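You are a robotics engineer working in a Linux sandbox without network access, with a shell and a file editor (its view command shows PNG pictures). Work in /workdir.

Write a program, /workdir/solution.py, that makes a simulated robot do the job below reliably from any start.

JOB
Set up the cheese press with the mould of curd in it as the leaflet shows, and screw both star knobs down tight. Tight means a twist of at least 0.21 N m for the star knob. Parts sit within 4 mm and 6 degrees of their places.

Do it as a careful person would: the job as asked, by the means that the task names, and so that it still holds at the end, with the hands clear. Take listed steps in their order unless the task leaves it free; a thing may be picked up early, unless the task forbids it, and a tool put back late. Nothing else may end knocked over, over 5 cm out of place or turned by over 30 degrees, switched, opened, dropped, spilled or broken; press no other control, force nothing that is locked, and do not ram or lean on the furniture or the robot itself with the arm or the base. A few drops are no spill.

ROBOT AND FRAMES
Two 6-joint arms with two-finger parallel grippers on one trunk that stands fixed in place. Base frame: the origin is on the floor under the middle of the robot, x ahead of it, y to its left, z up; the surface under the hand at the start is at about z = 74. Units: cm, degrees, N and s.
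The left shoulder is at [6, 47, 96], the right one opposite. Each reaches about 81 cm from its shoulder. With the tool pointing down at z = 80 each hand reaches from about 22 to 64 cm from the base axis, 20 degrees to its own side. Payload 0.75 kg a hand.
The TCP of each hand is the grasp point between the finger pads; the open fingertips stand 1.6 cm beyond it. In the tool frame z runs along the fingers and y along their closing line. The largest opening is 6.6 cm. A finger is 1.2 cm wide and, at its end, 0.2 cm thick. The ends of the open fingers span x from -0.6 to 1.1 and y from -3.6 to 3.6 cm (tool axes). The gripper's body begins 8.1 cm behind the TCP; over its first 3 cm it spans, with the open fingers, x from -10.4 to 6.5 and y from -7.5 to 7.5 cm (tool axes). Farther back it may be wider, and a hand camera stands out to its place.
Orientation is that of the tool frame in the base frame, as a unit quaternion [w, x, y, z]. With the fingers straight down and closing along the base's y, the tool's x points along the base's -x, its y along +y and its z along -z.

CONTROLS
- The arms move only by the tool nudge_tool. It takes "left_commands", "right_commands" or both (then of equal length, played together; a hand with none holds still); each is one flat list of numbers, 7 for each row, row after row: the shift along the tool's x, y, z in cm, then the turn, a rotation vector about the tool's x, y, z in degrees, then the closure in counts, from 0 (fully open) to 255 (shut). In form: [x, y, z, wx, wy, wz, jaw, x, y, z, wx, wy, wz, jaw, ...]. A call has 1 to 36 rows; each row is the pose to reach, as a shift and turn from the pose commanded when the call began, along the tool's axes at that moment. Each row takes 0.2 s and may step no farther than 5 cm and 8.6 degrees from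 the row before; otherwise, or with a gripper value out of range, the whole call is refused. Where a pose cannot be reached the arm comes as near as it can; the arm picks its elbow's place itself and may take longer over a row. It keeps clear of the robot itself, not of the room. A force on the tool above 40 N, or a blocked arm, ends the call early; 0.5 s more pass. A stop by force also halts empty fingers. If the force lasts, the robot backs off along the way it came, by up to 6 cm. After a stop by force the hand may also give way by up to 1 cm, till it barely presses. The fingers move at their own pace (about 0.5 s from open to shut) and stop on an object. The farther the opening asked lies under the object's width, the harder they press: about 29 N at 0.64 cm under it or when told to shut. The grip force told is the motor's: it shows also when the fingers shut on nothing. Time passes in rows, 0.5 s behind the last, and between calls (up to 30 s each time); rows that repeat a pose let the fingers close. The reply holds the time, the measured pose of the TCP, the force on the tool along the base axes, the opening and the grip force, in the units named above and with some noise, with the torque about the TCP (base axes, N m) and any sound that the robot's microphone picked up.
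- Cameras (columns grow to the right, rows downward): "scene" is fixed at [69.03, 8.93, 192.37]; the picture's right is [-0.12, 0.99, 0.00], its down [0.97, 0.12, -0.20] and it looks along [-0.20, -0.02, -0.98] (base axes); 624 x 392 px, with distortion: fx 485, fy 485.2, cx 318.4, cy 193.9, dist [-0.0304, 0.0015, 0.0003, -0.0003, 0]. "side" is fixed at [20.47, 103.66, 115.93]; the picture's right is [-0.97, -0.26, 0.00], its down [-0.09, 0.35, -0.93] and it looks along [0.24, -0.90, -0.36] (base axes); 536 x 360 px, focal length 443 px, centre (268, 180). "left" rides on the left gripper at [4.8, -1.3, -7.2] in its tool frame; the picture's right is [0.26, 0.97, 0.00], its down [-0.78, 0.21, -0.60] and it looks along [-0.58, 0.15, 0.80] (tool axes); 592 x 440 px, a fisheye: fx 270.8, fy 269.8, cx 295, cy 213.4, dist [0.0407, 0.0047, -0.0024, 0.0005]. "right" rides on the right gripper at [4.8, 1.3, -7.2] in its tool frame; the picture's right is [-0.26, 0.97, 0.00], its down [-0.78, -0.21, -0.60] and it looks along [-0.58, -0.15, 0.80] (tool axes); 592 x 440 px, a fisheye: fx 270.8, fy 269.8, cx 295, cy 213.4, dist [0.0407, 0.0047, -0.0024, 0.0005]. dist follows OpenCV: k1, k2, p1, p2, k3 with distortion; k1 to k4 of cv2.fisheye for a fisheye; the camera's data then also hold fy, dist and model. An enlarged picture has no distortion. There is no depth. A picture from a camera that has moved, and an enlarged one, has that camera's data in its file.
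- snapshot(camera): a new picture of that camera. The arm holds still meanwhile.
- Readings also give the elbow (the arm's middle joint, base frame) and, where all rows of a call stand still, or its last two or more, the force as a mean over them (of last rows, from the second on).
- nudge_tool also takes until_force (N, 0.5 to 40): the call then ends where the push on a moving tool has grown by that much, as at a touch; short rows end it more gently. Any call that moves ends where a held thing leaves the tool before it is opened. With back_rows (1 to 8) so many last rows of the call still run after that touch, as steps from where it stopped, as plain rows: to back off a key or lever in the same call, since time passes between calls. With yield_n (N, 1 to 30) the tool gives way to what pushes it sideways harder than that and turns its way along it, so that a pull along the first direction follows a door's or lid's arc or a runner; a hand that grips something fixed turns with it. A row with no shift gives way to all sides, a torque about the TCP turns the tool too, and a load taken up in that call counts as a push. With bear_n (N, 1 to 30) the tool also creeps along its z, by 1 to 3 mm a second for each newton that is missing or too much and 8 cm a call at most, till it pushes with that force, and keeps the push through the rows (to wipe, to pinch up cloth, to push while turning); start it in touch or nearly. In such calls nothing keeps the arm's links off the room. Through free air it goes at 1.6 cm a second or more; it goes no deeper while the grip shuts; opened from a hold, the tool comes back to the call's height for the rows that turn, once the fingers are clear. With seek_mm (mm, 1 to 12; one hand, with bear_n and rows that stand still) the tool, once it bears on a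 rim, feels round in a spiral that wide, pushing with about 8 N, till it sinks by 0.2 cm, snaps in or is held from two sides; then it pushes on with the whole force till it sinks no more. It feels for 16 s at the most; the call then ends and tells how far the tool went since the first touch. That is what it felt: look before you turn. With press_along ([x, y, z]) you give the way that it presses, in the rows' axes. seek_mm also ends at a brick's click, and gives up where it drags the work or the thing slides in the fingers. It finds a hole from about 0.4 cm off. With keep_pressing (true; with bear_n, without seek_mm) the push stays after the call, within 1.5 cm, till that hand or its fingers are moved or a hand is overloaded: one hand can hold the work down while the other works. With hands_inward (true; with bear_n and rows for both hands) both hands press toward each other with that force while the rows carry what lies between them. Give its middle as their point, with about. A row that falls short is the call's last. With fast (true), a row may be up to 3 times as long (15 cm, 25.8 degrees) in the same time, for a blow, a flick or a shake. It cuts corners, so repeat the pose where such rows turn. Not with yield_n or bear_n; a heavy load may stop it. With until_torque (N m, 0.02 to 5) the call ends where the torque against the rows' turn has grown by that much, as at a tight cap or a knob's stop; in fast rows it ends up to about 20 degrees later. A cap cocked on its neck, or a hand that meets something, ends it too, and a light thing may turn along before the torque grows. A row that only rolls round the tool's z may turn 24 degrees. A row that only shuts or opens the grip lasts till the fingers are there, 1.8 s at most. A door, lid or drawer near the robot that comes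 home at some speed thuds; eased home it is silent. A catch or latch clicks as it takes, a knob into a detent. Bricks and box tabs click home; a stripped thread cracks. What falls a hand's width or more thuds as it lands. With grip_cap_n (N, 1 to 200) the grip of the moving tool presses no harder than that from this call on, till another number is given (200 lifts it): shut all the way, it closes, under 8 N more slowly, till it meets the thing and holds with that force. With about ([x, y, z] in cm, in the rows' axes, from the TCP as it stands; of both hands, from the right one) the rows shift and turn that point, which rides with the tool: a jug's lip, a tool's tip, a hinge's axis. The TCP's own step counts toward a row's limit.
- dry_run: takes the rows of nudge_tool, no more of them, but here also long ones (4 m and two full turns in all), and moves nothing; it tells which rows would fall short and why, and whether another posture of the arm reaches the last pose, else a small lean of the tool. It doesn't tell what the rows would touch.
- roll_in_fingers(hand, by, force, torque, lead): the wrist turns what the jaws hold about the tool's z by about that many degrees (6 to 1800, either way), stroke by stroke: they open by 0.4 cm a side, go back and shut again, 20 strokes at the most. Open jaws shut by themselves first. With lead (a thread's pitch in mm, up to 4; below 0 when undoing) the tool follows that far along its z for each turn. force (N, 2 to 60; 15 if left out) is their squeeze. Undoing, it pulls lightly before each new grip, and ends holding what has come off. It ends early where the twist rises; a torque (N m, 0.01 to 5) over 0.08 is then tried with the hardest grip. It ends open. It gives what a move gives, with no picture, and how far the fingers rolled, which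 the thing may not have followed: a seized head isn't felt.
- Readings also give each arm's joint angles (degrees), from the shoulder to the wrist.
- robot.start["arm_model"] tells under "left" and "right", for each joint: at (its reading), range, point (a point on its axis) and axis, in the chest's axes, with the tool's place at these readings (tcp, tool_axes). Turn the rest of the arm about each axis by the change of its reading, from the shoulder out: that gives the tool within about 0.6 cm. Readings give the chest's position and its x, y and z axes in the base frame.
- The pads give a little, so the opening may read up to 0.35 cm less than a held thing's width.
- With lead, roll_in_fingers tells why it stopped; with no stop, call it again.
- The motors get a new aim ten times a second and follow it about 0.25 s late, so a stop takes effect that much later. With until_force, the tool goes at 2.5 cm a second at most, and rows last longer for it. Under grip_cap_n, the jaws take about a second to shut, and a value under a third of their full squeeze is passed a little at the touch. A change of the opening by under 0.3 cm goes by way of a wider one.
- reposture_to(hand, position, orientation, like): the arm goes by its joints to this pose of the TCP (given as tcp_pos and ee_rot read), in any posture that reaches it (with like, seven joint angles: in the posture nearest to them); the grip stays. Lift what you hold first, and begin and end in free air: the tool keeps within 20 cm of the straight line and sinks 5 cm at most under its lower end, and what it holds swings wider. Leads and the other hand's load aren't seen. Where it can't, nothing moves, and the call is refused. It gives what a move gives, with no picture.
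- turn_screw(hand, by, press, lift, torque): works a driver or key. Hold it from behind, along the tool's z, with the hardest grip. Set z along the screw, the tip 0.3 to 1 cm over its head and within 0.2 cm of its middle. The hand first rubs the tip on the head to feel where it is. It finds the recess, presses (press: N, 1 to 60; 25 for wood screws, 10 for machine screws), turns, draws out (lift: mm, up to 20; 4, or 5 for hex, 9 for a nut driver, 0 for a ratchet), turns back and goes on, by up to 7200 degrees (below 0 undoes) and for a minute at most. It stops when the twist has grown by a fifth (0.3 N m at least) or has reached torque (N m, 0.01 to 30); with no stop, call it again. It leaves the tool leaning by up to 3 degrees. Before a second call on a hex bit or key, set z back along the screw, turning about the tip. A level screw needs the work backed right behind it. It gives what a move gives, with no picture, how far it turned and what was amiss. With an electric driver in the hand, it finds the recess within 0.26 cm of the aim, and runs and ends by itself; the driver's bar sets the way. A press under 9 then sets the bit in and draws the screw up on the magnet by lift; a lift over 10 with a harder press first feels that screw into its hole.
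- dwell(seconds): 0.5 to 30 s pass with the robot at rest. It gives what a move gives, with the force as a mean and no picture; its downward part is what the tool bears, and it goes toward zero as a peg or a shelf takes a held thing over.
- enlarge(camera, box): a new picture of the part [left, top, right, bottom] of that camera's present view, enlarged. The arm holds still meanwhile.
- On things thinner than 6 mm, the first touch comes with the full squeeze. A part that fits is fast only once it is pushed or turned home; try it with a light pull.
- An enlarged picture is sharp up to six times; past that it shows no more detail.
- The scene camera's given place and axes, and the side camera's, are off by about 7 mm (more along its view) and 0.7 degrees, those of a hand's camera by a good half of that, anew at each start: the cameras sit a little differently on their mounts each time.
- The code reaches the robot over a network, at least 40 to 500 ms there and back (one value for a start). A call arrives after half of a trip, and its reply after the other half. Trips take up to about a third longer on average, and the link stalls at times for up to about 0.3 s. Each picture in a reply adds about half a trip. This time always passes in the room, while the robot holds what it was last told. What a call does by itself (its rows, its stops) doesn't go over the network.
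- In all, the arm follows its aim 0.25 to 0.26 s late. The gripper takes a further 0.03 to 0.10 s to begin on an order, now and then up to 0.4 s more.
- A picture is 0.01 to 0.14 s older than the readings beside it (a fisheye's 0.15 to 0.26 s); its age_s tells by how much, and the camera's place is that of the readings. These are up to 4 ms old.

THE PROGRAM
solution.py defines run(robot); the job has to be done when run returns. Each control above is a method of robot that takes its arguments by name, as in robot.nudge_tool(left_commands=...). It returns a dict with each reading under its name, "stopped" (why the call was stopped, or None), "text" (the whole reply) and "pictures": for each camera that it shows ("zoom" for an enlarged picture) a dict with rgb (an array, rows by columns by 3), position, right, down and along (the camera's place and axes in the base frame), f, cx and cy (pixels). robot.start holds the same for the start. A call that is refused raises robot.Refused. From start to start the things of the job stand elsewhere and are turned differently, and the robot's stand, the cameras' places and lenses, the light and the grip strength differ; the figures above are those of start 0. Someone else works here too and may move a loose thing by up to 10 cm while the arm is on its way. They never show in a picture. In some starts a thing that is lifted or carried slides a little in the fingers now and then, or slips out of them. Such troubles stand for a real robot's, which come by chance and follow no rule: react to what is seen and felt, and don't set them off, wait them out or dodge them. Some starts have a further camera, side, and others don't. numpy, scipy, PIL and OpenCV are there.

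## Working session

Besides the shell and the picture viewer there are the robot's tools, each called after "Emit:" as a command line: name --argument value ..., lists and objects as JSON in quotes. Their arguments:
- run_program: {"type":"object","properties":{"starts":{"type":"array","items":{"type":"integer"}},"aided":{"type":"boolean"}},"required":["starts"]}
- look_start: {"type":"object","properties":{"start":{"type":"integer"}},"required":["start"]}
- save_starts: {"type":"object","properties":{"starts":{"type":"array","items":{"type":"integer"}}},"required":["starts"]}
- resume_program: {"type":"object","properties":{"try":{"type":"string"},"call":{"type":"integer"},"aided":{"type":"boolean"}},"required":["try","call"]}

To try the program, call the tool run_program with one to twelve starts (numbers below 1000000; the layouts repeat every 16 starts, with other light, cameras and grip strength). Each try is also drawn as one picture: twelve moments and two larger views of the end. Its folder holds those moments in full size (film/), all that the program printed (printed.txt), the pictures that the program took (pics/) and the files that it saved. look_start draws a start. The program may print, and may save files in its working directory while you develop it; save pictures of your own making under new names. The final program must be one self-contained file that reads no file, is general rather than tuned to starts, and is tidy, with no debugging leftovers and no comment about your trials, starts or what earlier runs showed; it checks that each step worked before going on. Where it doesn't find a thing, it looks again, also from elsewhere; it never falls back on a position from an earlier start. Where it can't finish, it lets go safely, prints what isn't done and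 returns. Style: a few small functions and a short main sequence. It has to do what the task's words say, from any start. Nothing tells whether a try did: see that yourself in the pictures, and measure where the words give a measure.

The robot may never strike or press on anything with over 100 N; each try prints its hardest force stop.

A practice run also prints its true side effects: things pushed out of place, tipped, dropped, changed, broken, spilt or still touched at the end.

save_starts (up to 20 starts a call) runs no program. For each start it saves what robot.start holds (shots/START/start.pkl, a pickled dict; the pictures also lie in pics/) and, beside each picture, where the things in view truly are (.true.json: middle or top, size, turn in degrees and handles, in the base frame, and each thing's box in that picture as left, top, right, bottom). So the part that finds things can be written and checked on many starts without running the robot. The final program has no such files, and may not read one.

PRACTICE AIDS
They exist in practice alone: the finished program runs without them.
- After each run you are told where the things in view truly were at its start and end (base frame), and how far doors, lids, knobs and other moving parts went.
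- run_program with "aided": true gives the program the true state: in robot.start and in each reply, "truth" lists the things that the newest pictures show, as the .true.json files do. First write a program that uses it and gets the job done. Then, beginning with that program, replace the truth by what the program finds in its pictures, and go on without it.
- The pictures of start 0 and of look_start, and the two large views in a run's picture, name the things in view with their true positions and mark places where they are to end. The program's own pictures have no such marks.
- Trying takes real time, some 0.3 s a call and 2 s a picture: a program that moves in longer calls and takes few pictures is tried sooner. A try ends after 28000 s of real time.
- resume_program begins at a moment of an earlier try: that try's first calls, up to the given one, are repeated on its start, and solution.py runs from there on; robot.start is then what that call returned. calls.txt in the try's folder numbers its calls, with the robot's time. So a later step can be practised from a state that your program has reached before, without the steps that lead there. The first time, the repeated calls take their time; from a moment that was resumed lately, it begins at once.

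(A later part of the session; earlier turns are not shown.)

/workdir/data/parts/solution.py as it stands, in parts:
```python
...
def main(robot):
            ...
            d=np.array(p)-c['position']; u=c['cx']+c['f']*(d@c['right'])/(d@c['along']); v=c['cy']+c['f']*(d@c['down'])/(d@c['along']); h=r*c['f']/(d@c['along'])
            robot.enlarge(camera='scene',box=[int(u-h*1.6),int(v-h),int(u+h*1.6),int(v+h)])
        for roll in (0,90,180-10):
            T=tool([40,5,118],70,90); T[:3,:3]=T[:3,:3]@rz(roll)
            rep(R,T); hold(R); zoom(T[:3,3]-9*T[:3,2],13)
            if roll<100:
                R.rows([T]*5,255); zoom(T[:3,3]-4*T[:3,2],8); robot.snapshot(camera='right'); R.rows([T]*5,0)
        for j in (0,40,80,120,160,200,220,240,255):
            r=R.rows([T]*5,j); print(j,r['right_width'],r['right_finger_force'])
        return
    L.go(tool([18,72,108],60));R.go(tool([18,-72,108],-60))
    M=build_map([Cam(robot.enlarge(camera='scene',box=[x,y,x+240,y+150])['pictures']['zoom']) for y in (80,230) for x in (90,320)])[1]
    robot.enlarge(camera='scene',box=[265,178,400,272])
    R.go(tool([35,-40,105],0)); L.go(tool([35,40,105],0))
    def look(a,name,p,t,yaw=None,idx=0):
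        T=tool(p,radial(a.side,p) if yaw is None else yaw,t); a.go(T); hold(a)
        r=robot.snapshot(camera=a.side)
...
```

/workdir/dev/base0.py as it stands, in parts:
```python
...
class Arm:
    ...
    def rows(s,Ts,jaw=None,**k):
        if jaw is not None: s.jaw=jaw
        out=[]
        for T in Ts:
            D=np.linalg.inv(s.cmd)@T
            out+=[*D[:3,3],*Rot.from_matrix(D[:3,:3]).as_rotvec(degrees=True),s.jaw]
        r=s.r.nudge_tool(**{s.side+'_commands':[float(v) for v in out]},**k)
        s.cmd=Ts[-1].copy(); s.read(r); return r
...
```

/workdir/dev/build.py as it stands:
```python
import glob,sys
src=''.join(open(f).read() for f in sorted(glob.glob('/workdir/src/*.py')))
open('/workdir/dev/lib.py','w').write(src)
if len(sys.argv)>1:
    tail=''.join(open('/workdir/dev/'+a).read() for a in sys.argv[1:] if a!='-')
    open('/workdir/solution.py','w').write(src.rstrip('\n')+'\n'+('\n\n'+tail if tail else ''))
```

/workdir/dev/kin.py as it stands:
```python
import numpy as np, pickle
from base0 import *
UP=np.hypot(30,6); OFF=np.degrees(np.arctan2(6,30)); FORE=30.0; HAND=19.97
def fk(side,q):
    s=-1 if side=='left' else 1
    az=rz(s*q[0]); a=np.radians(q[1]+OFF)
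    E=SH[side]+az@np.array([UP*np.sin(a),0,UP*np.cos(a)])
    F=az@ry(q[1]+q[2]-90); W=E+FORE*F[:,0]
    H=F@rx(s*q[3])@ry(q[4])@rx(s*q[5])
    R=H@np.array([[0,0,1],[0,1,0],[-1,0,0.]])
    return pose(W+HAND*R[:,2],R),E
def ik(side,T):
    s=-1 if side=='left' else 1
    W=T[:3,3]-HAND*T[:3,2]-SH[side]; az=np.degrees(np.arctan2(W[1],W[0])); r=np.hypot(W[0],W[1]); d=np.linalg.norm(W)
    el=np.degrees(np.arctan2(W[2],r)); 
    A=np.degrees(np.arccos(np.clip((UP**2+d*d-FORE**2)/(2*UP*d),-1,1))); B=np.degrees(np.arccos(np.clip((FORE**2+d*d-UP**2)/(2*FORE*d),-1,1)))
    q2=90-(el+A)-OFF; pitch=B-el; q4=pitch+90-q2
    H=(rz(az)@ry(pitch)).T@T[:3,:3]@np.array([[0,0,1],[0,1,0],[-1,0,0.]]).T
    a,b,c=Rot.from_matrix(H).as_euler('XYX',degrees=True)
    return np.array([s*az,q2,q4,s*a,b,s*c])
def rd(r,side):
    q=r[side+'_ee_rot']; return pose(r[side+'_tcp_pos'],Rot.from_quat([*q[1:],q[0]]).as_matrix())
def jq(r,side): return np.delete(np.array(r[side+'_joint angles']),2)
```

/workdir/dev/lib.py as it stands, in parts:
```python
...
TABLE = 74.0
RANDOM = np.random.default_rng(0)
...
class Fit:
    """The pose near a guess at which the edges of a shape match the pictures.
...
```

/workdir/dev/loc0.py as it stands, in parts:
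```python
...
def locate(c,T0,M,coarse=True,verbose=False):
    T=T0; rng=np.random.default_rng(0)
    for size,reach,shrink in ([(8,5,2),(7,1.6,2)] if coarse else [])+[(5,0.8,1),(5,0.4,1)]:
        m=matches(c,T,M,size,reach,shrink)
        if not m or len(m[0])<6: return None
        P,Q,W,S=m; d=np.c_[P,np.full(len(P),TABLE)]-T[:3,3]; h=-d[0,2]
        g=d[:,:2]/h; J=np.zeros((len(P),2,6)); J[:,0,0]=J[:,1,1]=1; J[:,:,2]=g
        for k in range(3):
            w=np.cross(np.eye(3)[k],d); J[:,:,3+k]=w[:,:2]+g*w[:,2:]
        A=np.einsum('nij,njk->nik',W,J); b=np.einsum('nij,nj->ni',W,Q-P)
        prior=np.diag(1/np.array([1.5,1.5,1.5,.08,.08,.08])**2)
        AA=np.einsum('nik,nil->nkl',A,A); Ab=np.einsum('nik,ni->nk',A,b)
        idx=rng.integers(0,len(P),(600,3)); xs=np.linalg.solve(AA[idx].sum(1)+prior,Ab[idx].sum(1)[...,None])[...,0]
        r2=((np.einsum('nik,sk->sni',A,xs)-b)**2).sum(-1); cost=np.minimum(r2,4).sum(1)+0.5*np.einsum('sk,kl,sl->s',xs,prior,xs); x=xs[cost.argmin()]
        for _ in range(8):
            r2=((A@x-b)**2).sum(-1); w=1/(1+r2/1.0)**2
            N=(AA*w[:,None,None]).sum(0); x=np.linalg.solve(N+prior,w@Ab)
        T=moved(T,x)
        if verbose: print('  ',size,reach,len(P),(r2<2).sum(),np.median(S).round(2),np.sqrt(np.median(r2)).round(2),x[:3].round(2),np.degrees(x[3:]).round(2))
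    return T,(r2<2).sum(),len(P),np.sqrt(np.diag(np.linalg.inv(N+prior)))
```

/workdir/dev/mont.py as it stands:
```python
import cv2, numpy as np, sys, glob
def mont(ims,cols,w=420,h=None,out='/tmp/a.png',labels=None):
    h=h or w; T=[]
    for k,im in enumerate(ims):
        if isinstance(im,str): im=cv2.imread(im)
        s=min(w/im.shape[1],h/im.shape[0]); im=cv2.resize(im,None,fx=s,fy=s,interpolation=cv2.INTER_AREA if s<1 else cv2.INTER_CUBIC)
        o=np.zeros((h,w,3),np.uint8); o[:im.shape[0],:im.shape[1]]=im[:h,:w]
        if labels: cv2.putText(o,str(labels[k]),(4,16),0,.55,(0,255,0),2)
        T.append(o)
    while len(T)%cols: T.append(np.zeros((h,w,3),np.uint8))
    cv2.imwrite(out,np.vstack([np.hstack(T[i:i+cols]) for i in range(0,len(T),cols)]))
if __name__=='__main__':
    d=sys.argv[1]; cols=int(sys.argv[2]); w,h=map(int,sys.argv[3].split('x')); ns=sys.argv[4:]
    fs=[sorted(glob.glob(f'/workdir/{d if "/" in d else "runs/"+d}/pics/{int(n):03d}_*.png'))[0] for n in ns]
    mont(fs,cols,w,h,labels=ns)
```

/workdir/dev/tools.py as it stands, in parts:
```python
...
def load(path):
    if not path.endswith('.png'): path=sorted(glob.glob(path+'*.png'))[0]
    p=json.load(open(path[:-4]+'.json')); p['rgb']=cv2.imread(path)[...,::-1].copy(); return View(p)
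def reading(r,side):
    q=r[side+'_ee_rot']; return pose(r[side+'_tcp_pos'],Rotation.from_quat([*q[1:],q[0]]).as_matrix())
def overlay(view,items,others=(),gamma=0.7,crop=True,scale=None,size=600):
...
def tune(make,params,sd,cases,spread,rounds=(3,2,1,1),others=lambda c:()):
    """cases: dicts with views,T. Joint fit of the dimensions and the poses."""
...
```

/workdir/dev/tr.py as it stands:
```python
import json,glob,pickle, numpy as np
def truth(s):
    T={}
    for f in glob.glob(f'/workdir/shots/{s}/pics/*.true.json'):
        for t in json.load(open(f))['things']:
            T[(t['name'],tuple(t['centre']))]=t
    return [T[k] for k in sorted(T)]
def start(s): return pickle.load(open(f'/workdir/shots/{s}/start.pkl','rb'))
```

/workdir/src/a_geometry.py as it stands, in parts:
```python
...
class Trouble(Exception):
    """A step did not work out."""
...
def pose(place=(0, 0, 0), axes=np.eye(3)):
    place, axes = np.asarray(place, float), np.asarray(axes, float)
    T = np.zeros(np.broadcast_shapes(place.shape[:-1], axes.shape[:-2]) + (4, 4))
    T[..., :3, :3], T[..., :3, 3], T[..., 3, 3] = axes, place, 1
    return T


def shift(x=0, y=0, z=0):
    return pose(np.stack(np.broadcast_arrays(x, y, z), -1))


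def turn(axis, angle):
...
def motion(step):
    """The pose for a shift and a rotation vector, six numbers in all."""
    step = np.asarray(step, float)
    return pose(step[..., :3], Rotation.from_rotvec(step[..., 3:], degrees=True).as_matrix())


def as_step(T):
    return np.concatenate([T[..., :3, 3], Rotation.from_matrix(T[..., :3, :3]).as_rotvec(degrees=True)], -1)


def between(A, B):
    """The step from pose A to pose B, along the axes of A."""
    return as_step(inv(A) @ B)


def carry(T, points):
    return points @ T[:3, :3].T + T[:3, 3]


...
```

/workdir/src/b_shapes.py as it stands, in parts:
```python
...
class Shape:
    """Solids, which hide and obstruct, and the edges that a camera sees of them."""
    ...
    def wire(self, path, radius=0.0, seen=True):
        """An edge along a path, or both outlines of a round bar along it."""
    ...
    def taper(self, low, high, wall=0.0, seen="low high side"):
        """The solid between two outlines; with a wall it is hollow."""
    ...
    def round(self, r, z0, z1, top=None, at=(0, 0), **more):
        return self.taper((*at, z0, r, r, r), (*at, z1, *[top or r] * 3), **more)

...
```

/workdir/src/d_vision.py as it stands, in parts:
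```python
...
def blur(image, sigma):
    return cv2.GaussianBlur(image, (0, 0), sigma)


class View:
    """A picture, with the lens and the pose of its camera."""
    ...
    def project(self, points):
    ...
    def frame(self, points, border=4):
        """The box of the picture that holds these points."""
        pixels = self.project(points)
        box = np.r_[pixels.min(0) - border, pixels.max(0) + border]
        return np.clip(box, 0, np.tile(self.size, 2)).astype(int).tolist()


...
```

View /tmp/a.png

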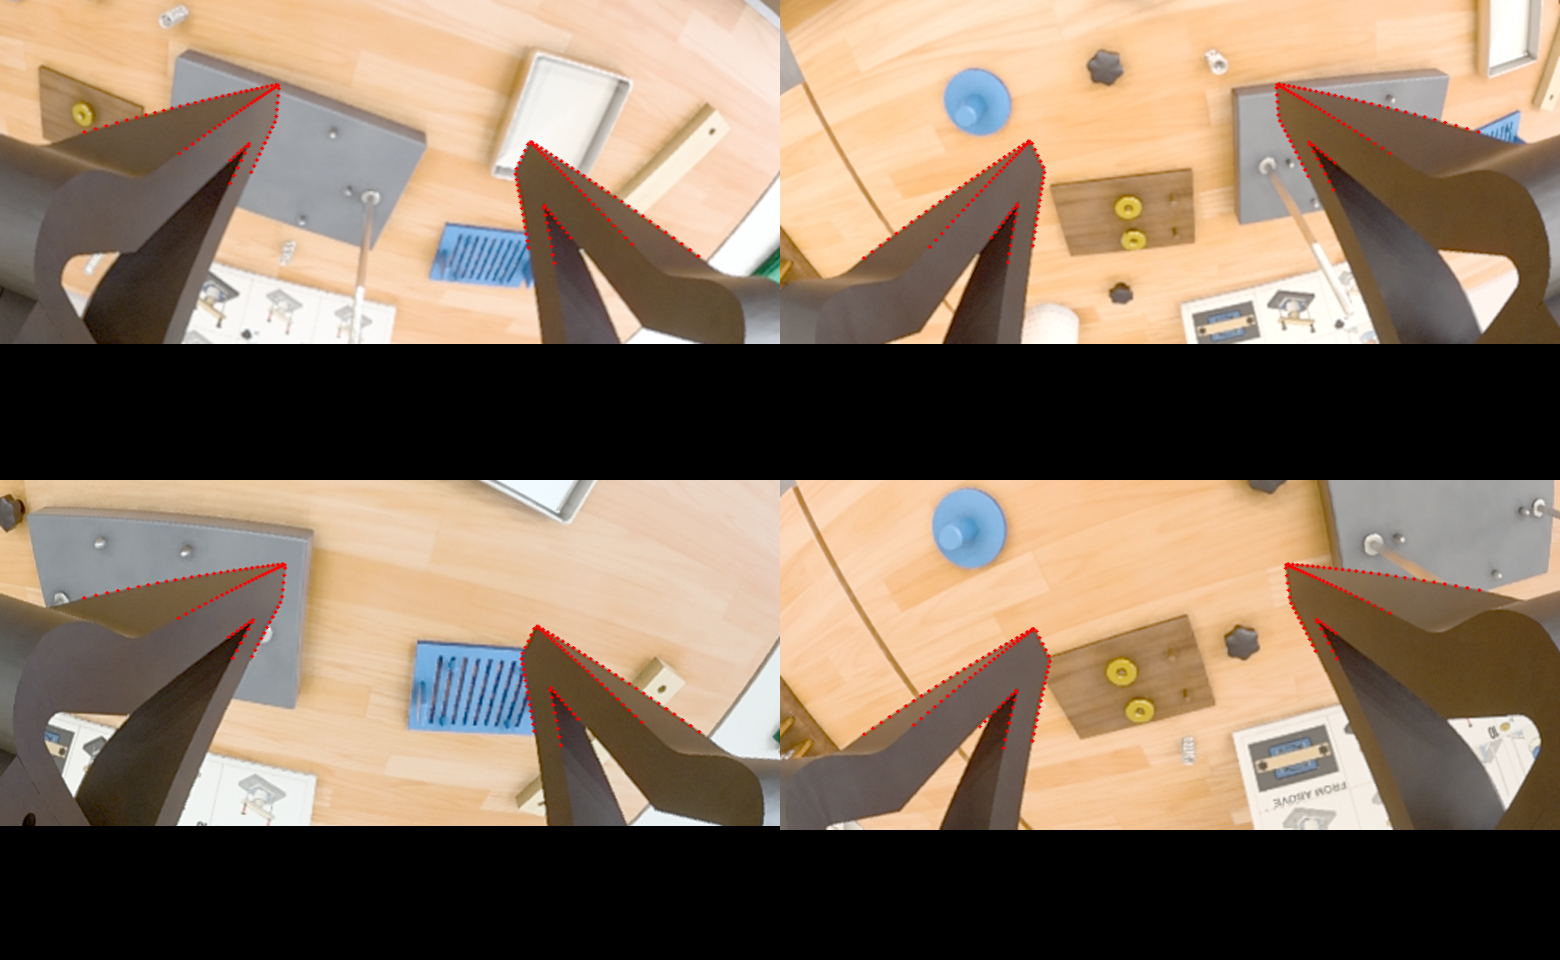

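```bash
cd /workdir/dev && cat > t_finger.py <<'EOF'
from tools import *
def make(a0,a1,b0,b1,t0,t1,ya,yb,y0,c1,w=6.6):
    s=Shape(0.2)
    for k in (-1,1):
        Y=lambda y:k*(w/2+y)
        s.taper(((a1+b1)/2,Y(t1/2+.1),-3.5,(a1-b1)/2-.1,t1/2-.2,0),((a0+b0)/2,Y(.05),1.6,(a0-b0)/2-.1,.01,0),seen='')
        s.taper((0.8,Y(1.2),-8.1,2.6,1.2,0),(0.5,Y(1.0),-4.2,2.0,1.0,0),seen='')
        for path in ([(a1,Y(ya),-3.5),(a0,Y(y0),1.6),(b0,Y(y0),1.6),(b1,Y(yb),-3.5)],[(c1,Y(t1),-3.5),(a0,Y(t0),1.6)]): s.wire(path)
    return s
P=dict(a0=.85,a1=2.0,b0=-.2,b1=-1.25,t0=.1,t1=1.75,ya=0.1,yb=0.1,y0=0,c1=2.0)
cases=[];M=[]
for s in range(0,32):
    st=start(s)
    for side in('left','right'):
        v=View(st['pictures'][side]); v.pose=inv(reading(st,side))@v.pose; cases.append(dict(views=[v],T=np.eye(4))); M.append(as_step(v.pose))
M=np.array(M); print(M[0::2].mean(0),M[0::2].std(0),M[1::2].mean(0),M[1::2].std(0))
for k,c in enumerate(cases): c['views'][0].pose=motion(M[k%2::2].mean(0))
for it in range(2):
    sh=make(**P)
    for c in cases: f=Fit(sh,np.eye(4),[.3,.3,.3,0,0,0],c['views']); c['T']=f.pose; c['m']=f.match
    P=tune(make,P,{'*':.3,'y0':.001,'c1':.05},cases,[.3,.3,.3,.1,.1,.1])
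    D=np.array([as_step(c['T']) for c in cases]); print(D[0::2].mean(0),D[1::2].mean(0),D.std(0),np.sort(np.round([c['m'] for c in cases],2))[:8])
sh=make(**P,w=0); c=cases[33]; o=[]
for n in ('011','019'):
    v=load('/workdir/data/hand/pics/'+n); v.pose=c['views'][0].pose; o.append(overlay(v,[(sh,c['T'])],gamma=.5,size=700))
    f=Fit(sh,c['T'],[.2,.2,.2,0,0,0],[v]); print(between(c['T'],f.pose),f.match)
mont(o[:1]+[overlay(c['views'][0],[(make(**P),c['T'])],gamma=.5,size=800)],2,800,400)
EOF
time python3 t_finger.py
cat > ../src/e_table.py <<'EOF'
# ---------------------------------------------------------------- the table as a map

def wood(rgb):
    r, g, b = np.moveaxis(blur(np.float32(rgb), 1.0) + 1, -1, 0)
    hue = (g - b) / np.maximum(r - b, 1)
    return (r > 90) & (r - b > 0.17 * r) & (hue > 0.25) & (hue < 0.66)


def grain(rgb, valid):
    """The fine pattern of the wood, freed of light and shade."""
    weight = np.float32(valid)
    mean = lambda image, sigma: blur(image * weight, sigma) / np.maximum(blur(weight, sigma), 1e-3)
    light = np.log(np.float32(rgb[..., 1]) + rgb[..., 2] + 20)
    detail = mean(light, 0.9) - mean(light, 4.5)
    return np.clip(detail / np.sqrt(mean(detail * detail, 9) + 0.004 ** 2), -2, 2) * weight


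def from_above(view, image, corner, cells, cell, height=TABLE):
    """The image as it lies on a level plane, on a grid of cells along x and y."""
    x, y = [start + cell * (4 * np.arange(-1, count // 4 + 2) + 1.5) for start, count in zip(corner, cells)]
    pixels = np.float32(view.project(np.stack(np.broadcast_arrays(x[:, None], y, height), -1)))
    pixels = cv2.resize(pixels, None, fx=4, fy=4)[4:4 + cells[0], 4:4 + cells[1]]
    return cv2.remap(image, pixels, None, cv2.INTER_LINEAR)


def mosaic(views, corner, cells, cell, height=TABLE):
    rgb, best = np.zeros((*cells, 3), np.uint8), np.zeros(cells, np.float32)
    for view in views:
        inner = cv2.distanceTransform(np.pad(np.ones(view.size[::-1] - 2, np.uint8), 1), cv2.DIST_L1, 3)
        inner = from_above(view, inner, corner, cells, cell, height)
        rgb[inner > best] = from_above(view, view.rgb, corner, cells, cell, height)[inner > best]
        best = np.maximum(best, inner)
    return rgb


def patch_offset(patch, window):
    """Where a patch of grain lies in a window, from its middle, and how sharply."""
    used = np.float32(patch != 0)
    energy = cv2.matchTemplate(window * window, used, cv2.TM_CCORR) + 0.05 * used.sum()
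    fit = cv2.matchTemplate(window, patch, cv2.TM_CCORR) / np.sqrt((patch * patch).sum() * energy)
    i, j = np.unravel_index(fit.argmax(), fit.shape)
    if fit[i, j] < 0.45 or min(i, j) == 0 or max(i, j) == len(fit) - 1:
        return None
    q = fit[i - 1:i + 2, j - 1:j + 2]
    mixed = (q[2, 0] + q[0, 2] - q[0, 0] - q[2, 2]) / 4
    curve = np.array([[2 * q[1, 1] - q[0, 1] - q[2, 1], mixed], [mixed, 2 * q[1, 1] - q[1, 0] - q[1, 2]]])
    values, vectors = np.linalg.eigh(curve)
    if values[0] < 1e-4:
        return None
    fine = np.linalg.solve(curve, np.array([q[2, 1] - q[0, 1], q[1, 2] - q[1, 0]]) / 2)
    sharpness = (vectors * np.sqrt(values * used.mean() * 4 / (1.05 - fit[i, j]))).T
    return np.array([i, j]) - len(fit) // 2 + np.clip(fine, -1.5, 1.5), sharpness


def agreed_motion(A, b, spread):
    """Solves the pairs of equations A x = b that agree; gives x, its covariance and their count."""
    prior = np.diag(1 / np.square(spread))
    AA, Ab = np.einsum("nik,nil->nkl", A, A), np.einsum("nik,ni->nk", A, b)
    picks = RANDOM.integers(0, len(A), (400, 3))
    tries = np.linalg.solve(AA[picks].sum(1) + prior, Ab[picks].sum(1)[..., None])[..., 0]
    misses = ((A @ tries.T - b[..., None]) ** 2).sum(1)
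    x = tries[(np.minimum(misses, 4).sum(0) + 0.5 * (tries @ prior * tries).sum(1)).argmin()]
    for _ in range(8):
        misses = ((A @ x - b) ** 2).sum(1)
        weight = 1 / (1 + misses) ** 2
        normal = (AA * weight[:, None, None]).sum(0) + prior
        x = np.linalg.solve(normal, weight @ Ab)
    return x, inv(normal), (misses < 2).sum()


class TableMap:
    """The wood grain as the scene camera sees it."""
    CORNER, CELLS, CELL = np.array([12.0, -72.0]), (780, 1440), 0.1

    def __init__(self, views):
        rgb = mosaic(views, self.CORNER, self.CELLS, self.CELL)
        self.grain = grain(rgb, cv2.erode(np.uint8(wood(rgb)), np.ones((7, 7))))

    def matches(self, view, size, reach, shrink):
        """Places on the table as the view has them, their offsets on the map and their weights."""
        eye, height = view.pose[:2, 3], view.pose[2, 3] - TABLE
        span = min(20 + 0.7 * height, 40)
        middle = (eye + 0.4 * span * view.pose[:2, 2] - self.CORNER) / self.CELL
        low, high = [np.clip(middle + k * span / self.CELL, 0, self.CELLS).astype(int) for k in (-1, 1)]
        corner = self.CORNER + low * self.CELL
        valid = cv2.erode(np.uint8(wood(view.rgb)) * 255, np.ones((5, 5)), borderValue=0)
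        seen, valid = [from_above(view, image, corner, high - low, self.CELL) for image in (view.rgb, valid)]
        seen, known = grain(seen, valid > 250), self.grain[low[0]:high[0], low[1]:high[1]]
        if shrink > 1:
            seen, known = [blur(image, 0.6 * shrink)[::shrink, ::shrink] for image in (seen, known)]
        cell = self.CELL * shrink
        n, m = int(size / cell), int(reach / cell)
        known, found = np.pad(known, m), []
        for i, j in itertools.product(*[range(0, count - n, n * 3 // 4) for count in seen.shape]):
            patch = seen[i:i + n, j:j + n]
            if np.count_nonzero(patch) < 0.4 * n * n:
                continue
            place = corner + (np.array([i, j]) + np.argwhere(patch).mean(0)) * cell
            match = norm(place - eye) < 4.5 * height and patch_offset(patch, known[i:i + n + 2 * m, j:j + n + 2 * m])
            if match:
                found.append((place, match[0] * cell, match[1] / cell))
        return [np.array(column) for column in zip(*found)]

    def locate(self, view, rough):
        """Corrects the pose of a view. Gives its covariance (base axes), or None and no change."""
        first = view.pose
        spread = [1.5] * 3 + [4.5] * 3 if rough else [0.5] * 3 + [1.2] * 3
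        for stage in [(8, 5, 2)] * rough + [(7, 1.8, 2), (5, 0.7, 1)] + [(5, 0.4, 1)] * rough:
            found = self.matches(view, *stage)
            if not found or len(found[0]) < 6:
                view.pose = first
                return None
            places, offsets, weights = found
            rays = np.c_[places, np.full(len(places), TABLE)] - view.pose[:3, 3]
            moves = [np.broadcast_to(axis, rays.shape) for axis in np.eye(3)]
            moves = np.stack(moves + [np.radians(np.cross(axis, rays)) for axis in np.eye(3)], -1)
            slopes = moves[:, :2] - (rays[:, :2] / rays[:, 2:])[..., None] * moves[:, 2:]
            x, covariance, count = agreed_motion(weights @ slopes, (weights @ offsets[..., None])[..., 0], spread)
            view.pose = pose(view.pose[:3, 3]) @ motion(x) @ pose(axes=view.pose[:3, :3])
        if count < 8:
            view.pose = first
            return None
        return covariance


EOF
```

```text
[  4.821  -1.277  -7.099 -31.163 -23.971  72.439] [0.052 0.029 0.057 0.055 0.069 0.064] [  4.826   1.286  -7.229 -25.673 -33.371 100.807] [0.06  0.05  0.015 0.083 0.075 0.068]
match 0.87 a0=0.901(0.030) a1=1.806(0.030) b0=-0.108(0.030) b1=-1.892(0.032) t0=0.068(0.005) t1=2.436(0.021) ya=0.590(0.007) yb=0.476(0.007) y0=-0.000(0.001) c1=1.861(0.030)
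[-0.097 -0.019  0.153 -0.027 -0.024  0.06 ] [-0.051  0.027  0.04   0.045  0.024 -0.053] [0.334 0.265 0.372 0.123 0.111 0.172] [0.42 0.51 0.54 0.56 0.57 0.57 0.57 0.58]
match 0.88 a0=0.902(0.030) a1=1.805(0.030) b0=-0.105(0.030) b1=-1.898(0.032) t0=0.074(0.005) t1=2.452(0.021) ya=0.596(0.007) yb=0.481(0.007) y0=-0.000(0.001) c1=1.858(0.030)
[-0.1   -0.019  0.154 -0.022 -0.023  0.057] [-0.052  0.028  0.037  0.041  0.023 -0.049] [0.334 0.265 0.371 0.122 0.111 0.171] [0.47 0.68 0.68 0.68 0.7  0.73 0.73 0.76]
[-0.051 -0.026 -0.026 -0.     0.     0.   ] 0.5030502752708588
[-0.046 -0.021 -0.025 -0.     0.     0.   ] 0.492320636847371
real	0m13.016s
user	0m17.609s
sys	0m2.057s
```

View /tmp/a.png

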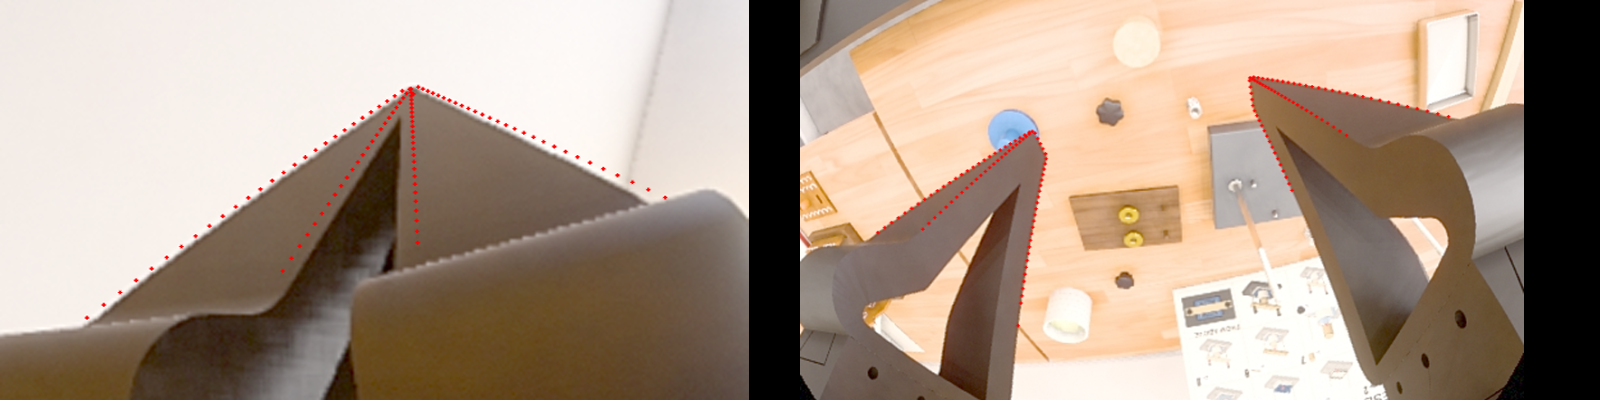

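```bash
cd /workdir && cat > src/g_arm.py <<'EOF'
# ---------------------------------------------------------------- the arms

UPPER_ARM, ELBOW_OFFSET, FOREARM, HAND = 30.0, 6.0, 30.0, 19.97
LOWEST = np.array([-170, -100, 24, -168, 16, -170])
HIGHEST = np.array([170, 69, 160, 168, 122, 170])
OPEN = 6.6
DOWN = turn("y", 180)


def tool(place, yaw, lean=0):
    """A pose of the tool that points down and leans its tip out along yaw."""
    return pose(place) @ turn("z", yaw) @ turn("y", -np.asarray(lean)) @ DOWN


def slack(joints):
    """How far the joints stay from their limits, and the wrist from lying straight."""
    return np.minimum(joints - LOWEST, HIGHEST - joints).min(-1)


class Linkage:
    """The kinematics of one arm as drawn."""

    def __init__(self, shoulder):
        self.shoulder = np.asarray(shoulder)
        self.mirror = np.array([1, 0, 0, 1, 0, 1]) * (-np.sign(shoulder[1]) - 1) + 1

    def frames(self, joints):
        """The poses of the elbow, whose x runs along the forearm, and of the tool."""
        q = np.moveaxis(joints * self.mirror, -1, 0)
        elbow = (pose(self.shoulder) @ turn("z", q[0]) @ turn("y", q[1])
                 @ shift(ELBOW_OFFSET, 0, UPPER_ARM) @ turn("y", q[2] - 90))
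        wrist = elbow @ shift(FOREARM) @ turn("x", q[3]) @ turn("y", q[4]) @ turn("x", q[5])
        return elbow, wrist @ turn("y", 90) @ shift(z=HAND)

    def forward(self, joints):
        return self.frames(joints)[1]

    def inverse(self, T):
        x, y, z = np.moveaxis(T[..., :3, 3] - HAND * T[..., :3, 2] - self.shoulder, -1, 0)
        reach, upper = np.sqrt(x * x + y * y + z * z), np.hypot(UPPER_ARM, ELBOW_OFFSET)
        angle = lambda y, x: np.degrees(np.arctan2(y, x))
        corner = lambda a, b: np.degrees(np.arccos(np.clip((a * a + reach ** 2 - b * b) / (2 * a * reach), -1, 1)))
        yaw, rise = angle(y, x), angle(z, np.hypot(x, y))
        lift = 90 - rise - corner(upper, FOREARM) - angle(ELBOW_OFFSET, UPPER_ARM)
        pitch = corner(FOREARM, upper) - rise
        H = turn("y", -pitch) @ turn("z", -yaw) @ T @ turn("y", -90)
        wrist = (angle(H[..., 1, 0], -H[..., 2, 0]), angle(np.hypot(H[..., 1, 0], H[..., 2, 0]), H[..., 0, 0]),
                 angle(H[..., 0, 1], H[..., 0, 2]))
        return np.stack([yaw, lift, pitch + 90 - lift, *wrist], -1) * self.mirror

    def lead(self, joints, way):
        """How far the commands must run ahead of joints that move this way, for friction and weight."""
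        elbow, T = self.frames(joints + np.r_[np.zeros((1, 6)), np.eye(6)])
        height = (elbow @ [8.6, 0, 0, 1.22] + T @ [-1.3, 0, -6.8, 0.65])[:, 2]
        load = 5.6 * (height[0] - height[1:])
        friction = np.array([0.16, 0.0, 0.2, 0.22, 0.22, 0.2]) + abs(load) * [0, 0.185, 0.12, 0.1, 0.1, 0]
        return way * friction - load * [0, 0.22, 0.09, 0.2, 0.2, 0]


class Calibration:
    """Learns from located pictures where the tool truly is for given joint readings."""
    SPREAD = np.r_[[1.5] * 3, [0.7, 0.7, 1.0], [3.0] * 6, [0.1] * 3, [0.3] * 3]

    def __init__(self, linkage):
        self.linkage, self.errors = linkage, np.zeros(18)
        self.joints, self.poses, self.noise = np.zeros((0, 6)), np.zeros((0, 4, 4)), np.zeros((0, 6))
        self.weights = np.zeros((0, 6))

    def rigid(self, joints, errors):
        return self.stand(errors) @ self.linkage.forward(joints + errors[6:12]) @ motion(errors[12:])

    @staticmethod
    def stand(errors):
        return shift(45, 0, TABLE) @ motion(errors[:6]) @ shift(-45, 0, -TABLE)

    def likeness(self, joints):
        return np.exp(-0.5 * ((joints[..., None, :] - self.joints) ** 2).sum(-1) / 30 ** 2)

    def add(self, joints, T, noise):
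        self.joints, self.poses, self.noise = [np.r_[old[-59:], [new]] for old, new in
                                               zip((self.joints, self.poses, self.noise), (joints, T, noise))]
        misses = lambda errors: between(self.rigid(self.joints, errors), self.poses)
        local = np.array([0.1] * 3 + [0.2] * 3)
        costs = lambda errors: np.r_[(misses(errors) / np.hypot(self.noise, local)).ravel(), errors / self.SPREAD]
        self.errors = least_squares(costs, self.errors, loss="soft_l1", max_nfev=6).x
        age = 1 - 0.5 ** np.arange(len(self.joints))[::-1, None]
        noise = (self.noise / local) ** 2 + 0.6 * age
        self.weights = np.stack([np.linalg.solve(self.likeness(self.joints) + np.diag(n), m)
                                 for n, m in zip(noise.T, misses(self.errors).T)], 1)

    def forward(self, joints):
        return self.rigid(joints, self.errors) @ motion(self.likeness(joints) @ self.weights)

    def inverse(self, T):
        back = lambda T: self.linkage.inverse(inv(self.stand(self.errors)) @ T @ inv(motion(self.errors[12:])))
        return back(T @ motion(-self.likeness(back(T) - self.errors[6:12]) @ self.weights)) - self.errors[6:12]


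def spaced(poses, pace):
    """Picks rows out of a dense way of poses, setting out and ending gently."""
    steps = between(poses[:-1], poses[1:])
    way = np.r_[0, np.cumsum(np.maximum(norm(steps[:, :3], axis=1) / 4.2, norm(steps[:, 3:], axis=1) / 7.5))]
    count = int(way[-1] / pace + 0.8) + 1
    speeds = np.minimum(1, 0.55 + 0.45 * np.minimum(np.arange(count), np.arange(count)[::-1]))
    return np.interp(np.cumsum(speeds) / speeds.sum() * way[-1], way + 1e-9 * np.arange(len(way)), np.arange(len(way)))


class Arm:
    """One arm, moved in true poses."""

    def __init__(self, robot, side):
        self.robot, self.side = robot, side
        self.linkage = Linkage(np.add(robot.start["arm_model"][side]["point"][1], robot.start["chest position"]))
        self.calibration = Calibration(self.linkage)
        self.read(robot.start)
        self.command, self.jaw = self.reading, 0.0
        self.mount = inv(self.reading) @ View(robot.start["pictures"][side]).pose
        self.trim = np.zeros((2, 6))

    def read(self, reply):
        w, x, y, z = reply[self.side + "_ee_rot"]
        self.reading = pose(reply[self.side + "_tcp_pos"], Rotation.from_quat([x, y, z, w]).as_matrix())
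        self.joints = np.delete(reply[self.side + "_joint angles"], 2)
        self.width, self.grip = reply[self.side + "_width"], reply[self.side + "_finger_force"]
        self.reply = reply

    @property
    def pose(self):
        return self.calibration.forward(self.joints)

    def send(self, commands, **options):
        """Plays commanded poses as rows; tells whether they ran to their end."""
        for first in range(0, len(commands), 36):
            rows = between(self.command, commands[first:first + 36])
            rows = np.c_[rows, np.full(len(rows), self.jaw)].ravel().tolist()
            self.read(self.robot.nudge_tool(**{self.side + "_commands": rows}, **options))
            self.command = commands[first:first + 36][-1]
            if self.reply["stopped"]:
                self.command = self.reading
                return False
        return True

    def rest(self, rows=2, **options):
        return self.send(np.array([self.command] * rows), **options)

    def open_to(self, width, **options):
        self.jaw = float(np.clip(255 * (1 - width / OPEN), 0, 255))
        self.rest(2, **options)

    def anchor(self):
        """Makes the commanded pose known, in free air."""
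        T = self.linkage.forward(self.joints + self.linkage.lead(self.joints, 0))
        x, y, z, w = Rotation.from_matrix(T[:3, :3]).as_quat().tolist()
        self.read(self.robot.reposture_to(hand=self.side, position=T[:3, 3].tolist(), orientation=[w, x, y, z],
                                          like=np.insert(self.joints, 2, 0).tolist()))
        self.command = T

    def follow(self, path, pace=1.0, free=True, rest=1, **options):
        """Moves along a dense path of joint angles, with commands that make up for friction."""
        path = np.r_[[self.joints], path]
        index = spaced(self.linkage.forward(path), pace)
        path = np.stack([np.interp(np.r_[0, index], np.arange(len(path)), column) for column in path.T], 1)
        lead, commands = self.linkage.inverse(self.command) - self.joints, []
        for k in range(1, len(path)):
            change = path[min(k + 1, len(path) - 1)] - path[k - 1] if len(path) > 4 else path[-1] - path[0]
            moving, way = abs(change) > 0.07, np.sign(change)
            trim = np.where(way > 0, *self.trim)
            lead = np.where(moving, self.linkage.lead(path[k], way) + trim, lead)
            commands.append(path[k] + lead)
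        commands = fill_in(self.command, self.linkage.forward(np.array(commands + commands[-1:] * rest)))
        if not self.send(commands, **options):
            return False
        if free:
            miss = np.clip(path[-1] - self.joints, -0.6, 0.6) * moving
            self.trim = np.clip(self.trim + 0.6 * miss * [way > 0, way < 0], -1, 1)
        return True

    def line(self, goal, start=None):
        """The joint angles along the straight way to a pose."""
        start = self.pose if start is None else start
        step = between(start, goal)
        count = int(max(norm(step[:3]), norm(step[3:]) / 2)) + 2
        return self.calibration.inverse(start @ motion(np.linspace(0, 1, count)[1:, None] * step))

    def move(self, goal, pace=1.0, **options):
        path = self.line(goal)
        if slack(path).min() < -6:
            raise Trouble("a pose is out of reach")
        return self.follow(path, pace, **options)


def fill_in(start, poses):
    """Adds poses wherever a step is too long for one row."""
    result = []
    for before, after in zip([start, *poses], poses):
        step = between(before, after)
        count = int(max(norm(step[:3]) / 4.9, norm(step[3:]) / 8.4)) + 1
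        result += [before @ motion(step * (k + 1) / count) for k in range(count)]
    return np.array(result)


EOF
cat > dev/rec.py <<'EOF'
import pickle, time
LOG=[]
class Rec:
    def __init__(s,robot): s.r=robot; s.start=robot.start; s.Refused=robot.Refused; s.keep('start',{},robot.start)
    def keep(s,n,k,r):
        d={a:b for a,b in r.items() if a!='pictures'}
        d['pictures']={c:{a:b for a,b in p.items() if a!='rgb'} for c,p in r.get('pictures',{}).items()}
        LOG.append((n,k,d))
    def __getattr__(s,n):
        def f(**k):
            t=time.time(); r=getattr(s.r,n)(**k); r['wall']=time.time()-t; s.keep(n,k,r); return r
        return f
np.set_printoptions(precision=2,suppress=True,linewidth=200)
def run(robot):
    robot=Rec(robot)
    try: main(robot)
    finally: pickle.dump(LOG,open('log.pkl','wb')); print('cpu',time.process_time())
EOF
cat > dev/x_survey.py <<'EOF'
def main(robot):
    arms=[Arm(robot,s) for s in('left','right')]
    for a in arms: a.anchor()
    for a in arms:
        k=np.sign(a.linkage.shoulder[1]); T=a.pose.copy(); T[2,3]=max(T[2,3],104); a.move(T)
        goal=a.linkage.inverse(tool([30,k*70,108],k*44,0)); a.follow(np.linspace(a.joints,goal,40)[1:]); print(a.side,goal,a.joints-goal)
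    scene=View(robot.start['pictures']['scene'])
    xs,ys=np.linspace(18,84,3),np.linspace(-62,66,3)
    for i,j in itertools.product(range(2),range(2)):
        P=np.array([[x,y,TABLE] for x in xs[i:i+2] for y in ys[j:j+2]])
        robot.enlarge(camera='scene',box=scene.frame(P))
    t=[t for t in robot.start['truth'] if t['name']=='press base'][0]
    P=carry(pose(t['centre'])@turn('z',t['yaw']+90),np.array([[x,y,-11] for x in(-14,14) for y in(-9,9)]+[[x,0,12] for x in (-11,11)])); print(t)
    robot.enlarge(camera='scene',box=scene.frame(P))
    if t['centre'][0]>52:
      for a in arms:
        for w in (6.6,5,3.5,2,1): a.open_to(w); a.rest(); robot.snapshot(camera=a.side)
EOF
python3 dev/build.py rec.py x_survey.py && cd dev && python3 -c "
from tools import *
import kin
for side,sh in(('left',[6,47,96]),('right',[6,-47,96])):
    L=Linkage(np.array(sh,float)); q=np.array([[20,30,70,25,60,-40.],[-30,10,90,-100,40,120]])
    print(abs(L.forward(q)[1]-kin.fk(side,q[1])[0]).max(),L.inverse(L.forward(q))-q, L.lead(q[0],0),L.lead(q[0],1))
print([ (s,[t['centre'] for t in truth(s) if t['name']=='press base'][0][0]) for s in range(16)])
"
```

```text
7.105427357601002e-15 [[ 0.  0. -0.  0.  0.  0.]
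 [-0. -0.  0. -0. -0.  0.]] [ 0.    -1.482 -0.271  0.055 -0.052  0.   ] [ 0.16  -0.236  0.29   0.302  0.194  0.2  ]
7.105427357601002e-15 [[ 0.  0. -0.  0.  0.  0.]
 [-0. -0.  0. -0. -0.  0.]] [ 0.    -1.482 -0.271  0.055 -0.052  0.   ] [ 0.16  -0.236  0.29   0.302  0.194  0.2  ]
[(0, 51.7), (1, 43.9), (2, 53.3), (3, 41.0), (4, 40.9), (5, 44.1), (6, 41.7), (7, 44.3), (8, 44.8), (9, 40.7), (10, 48.0), (11, 42.1), (12, 41.4), (13, 47.7), (14, 53.6), (15, 44.3)]
```

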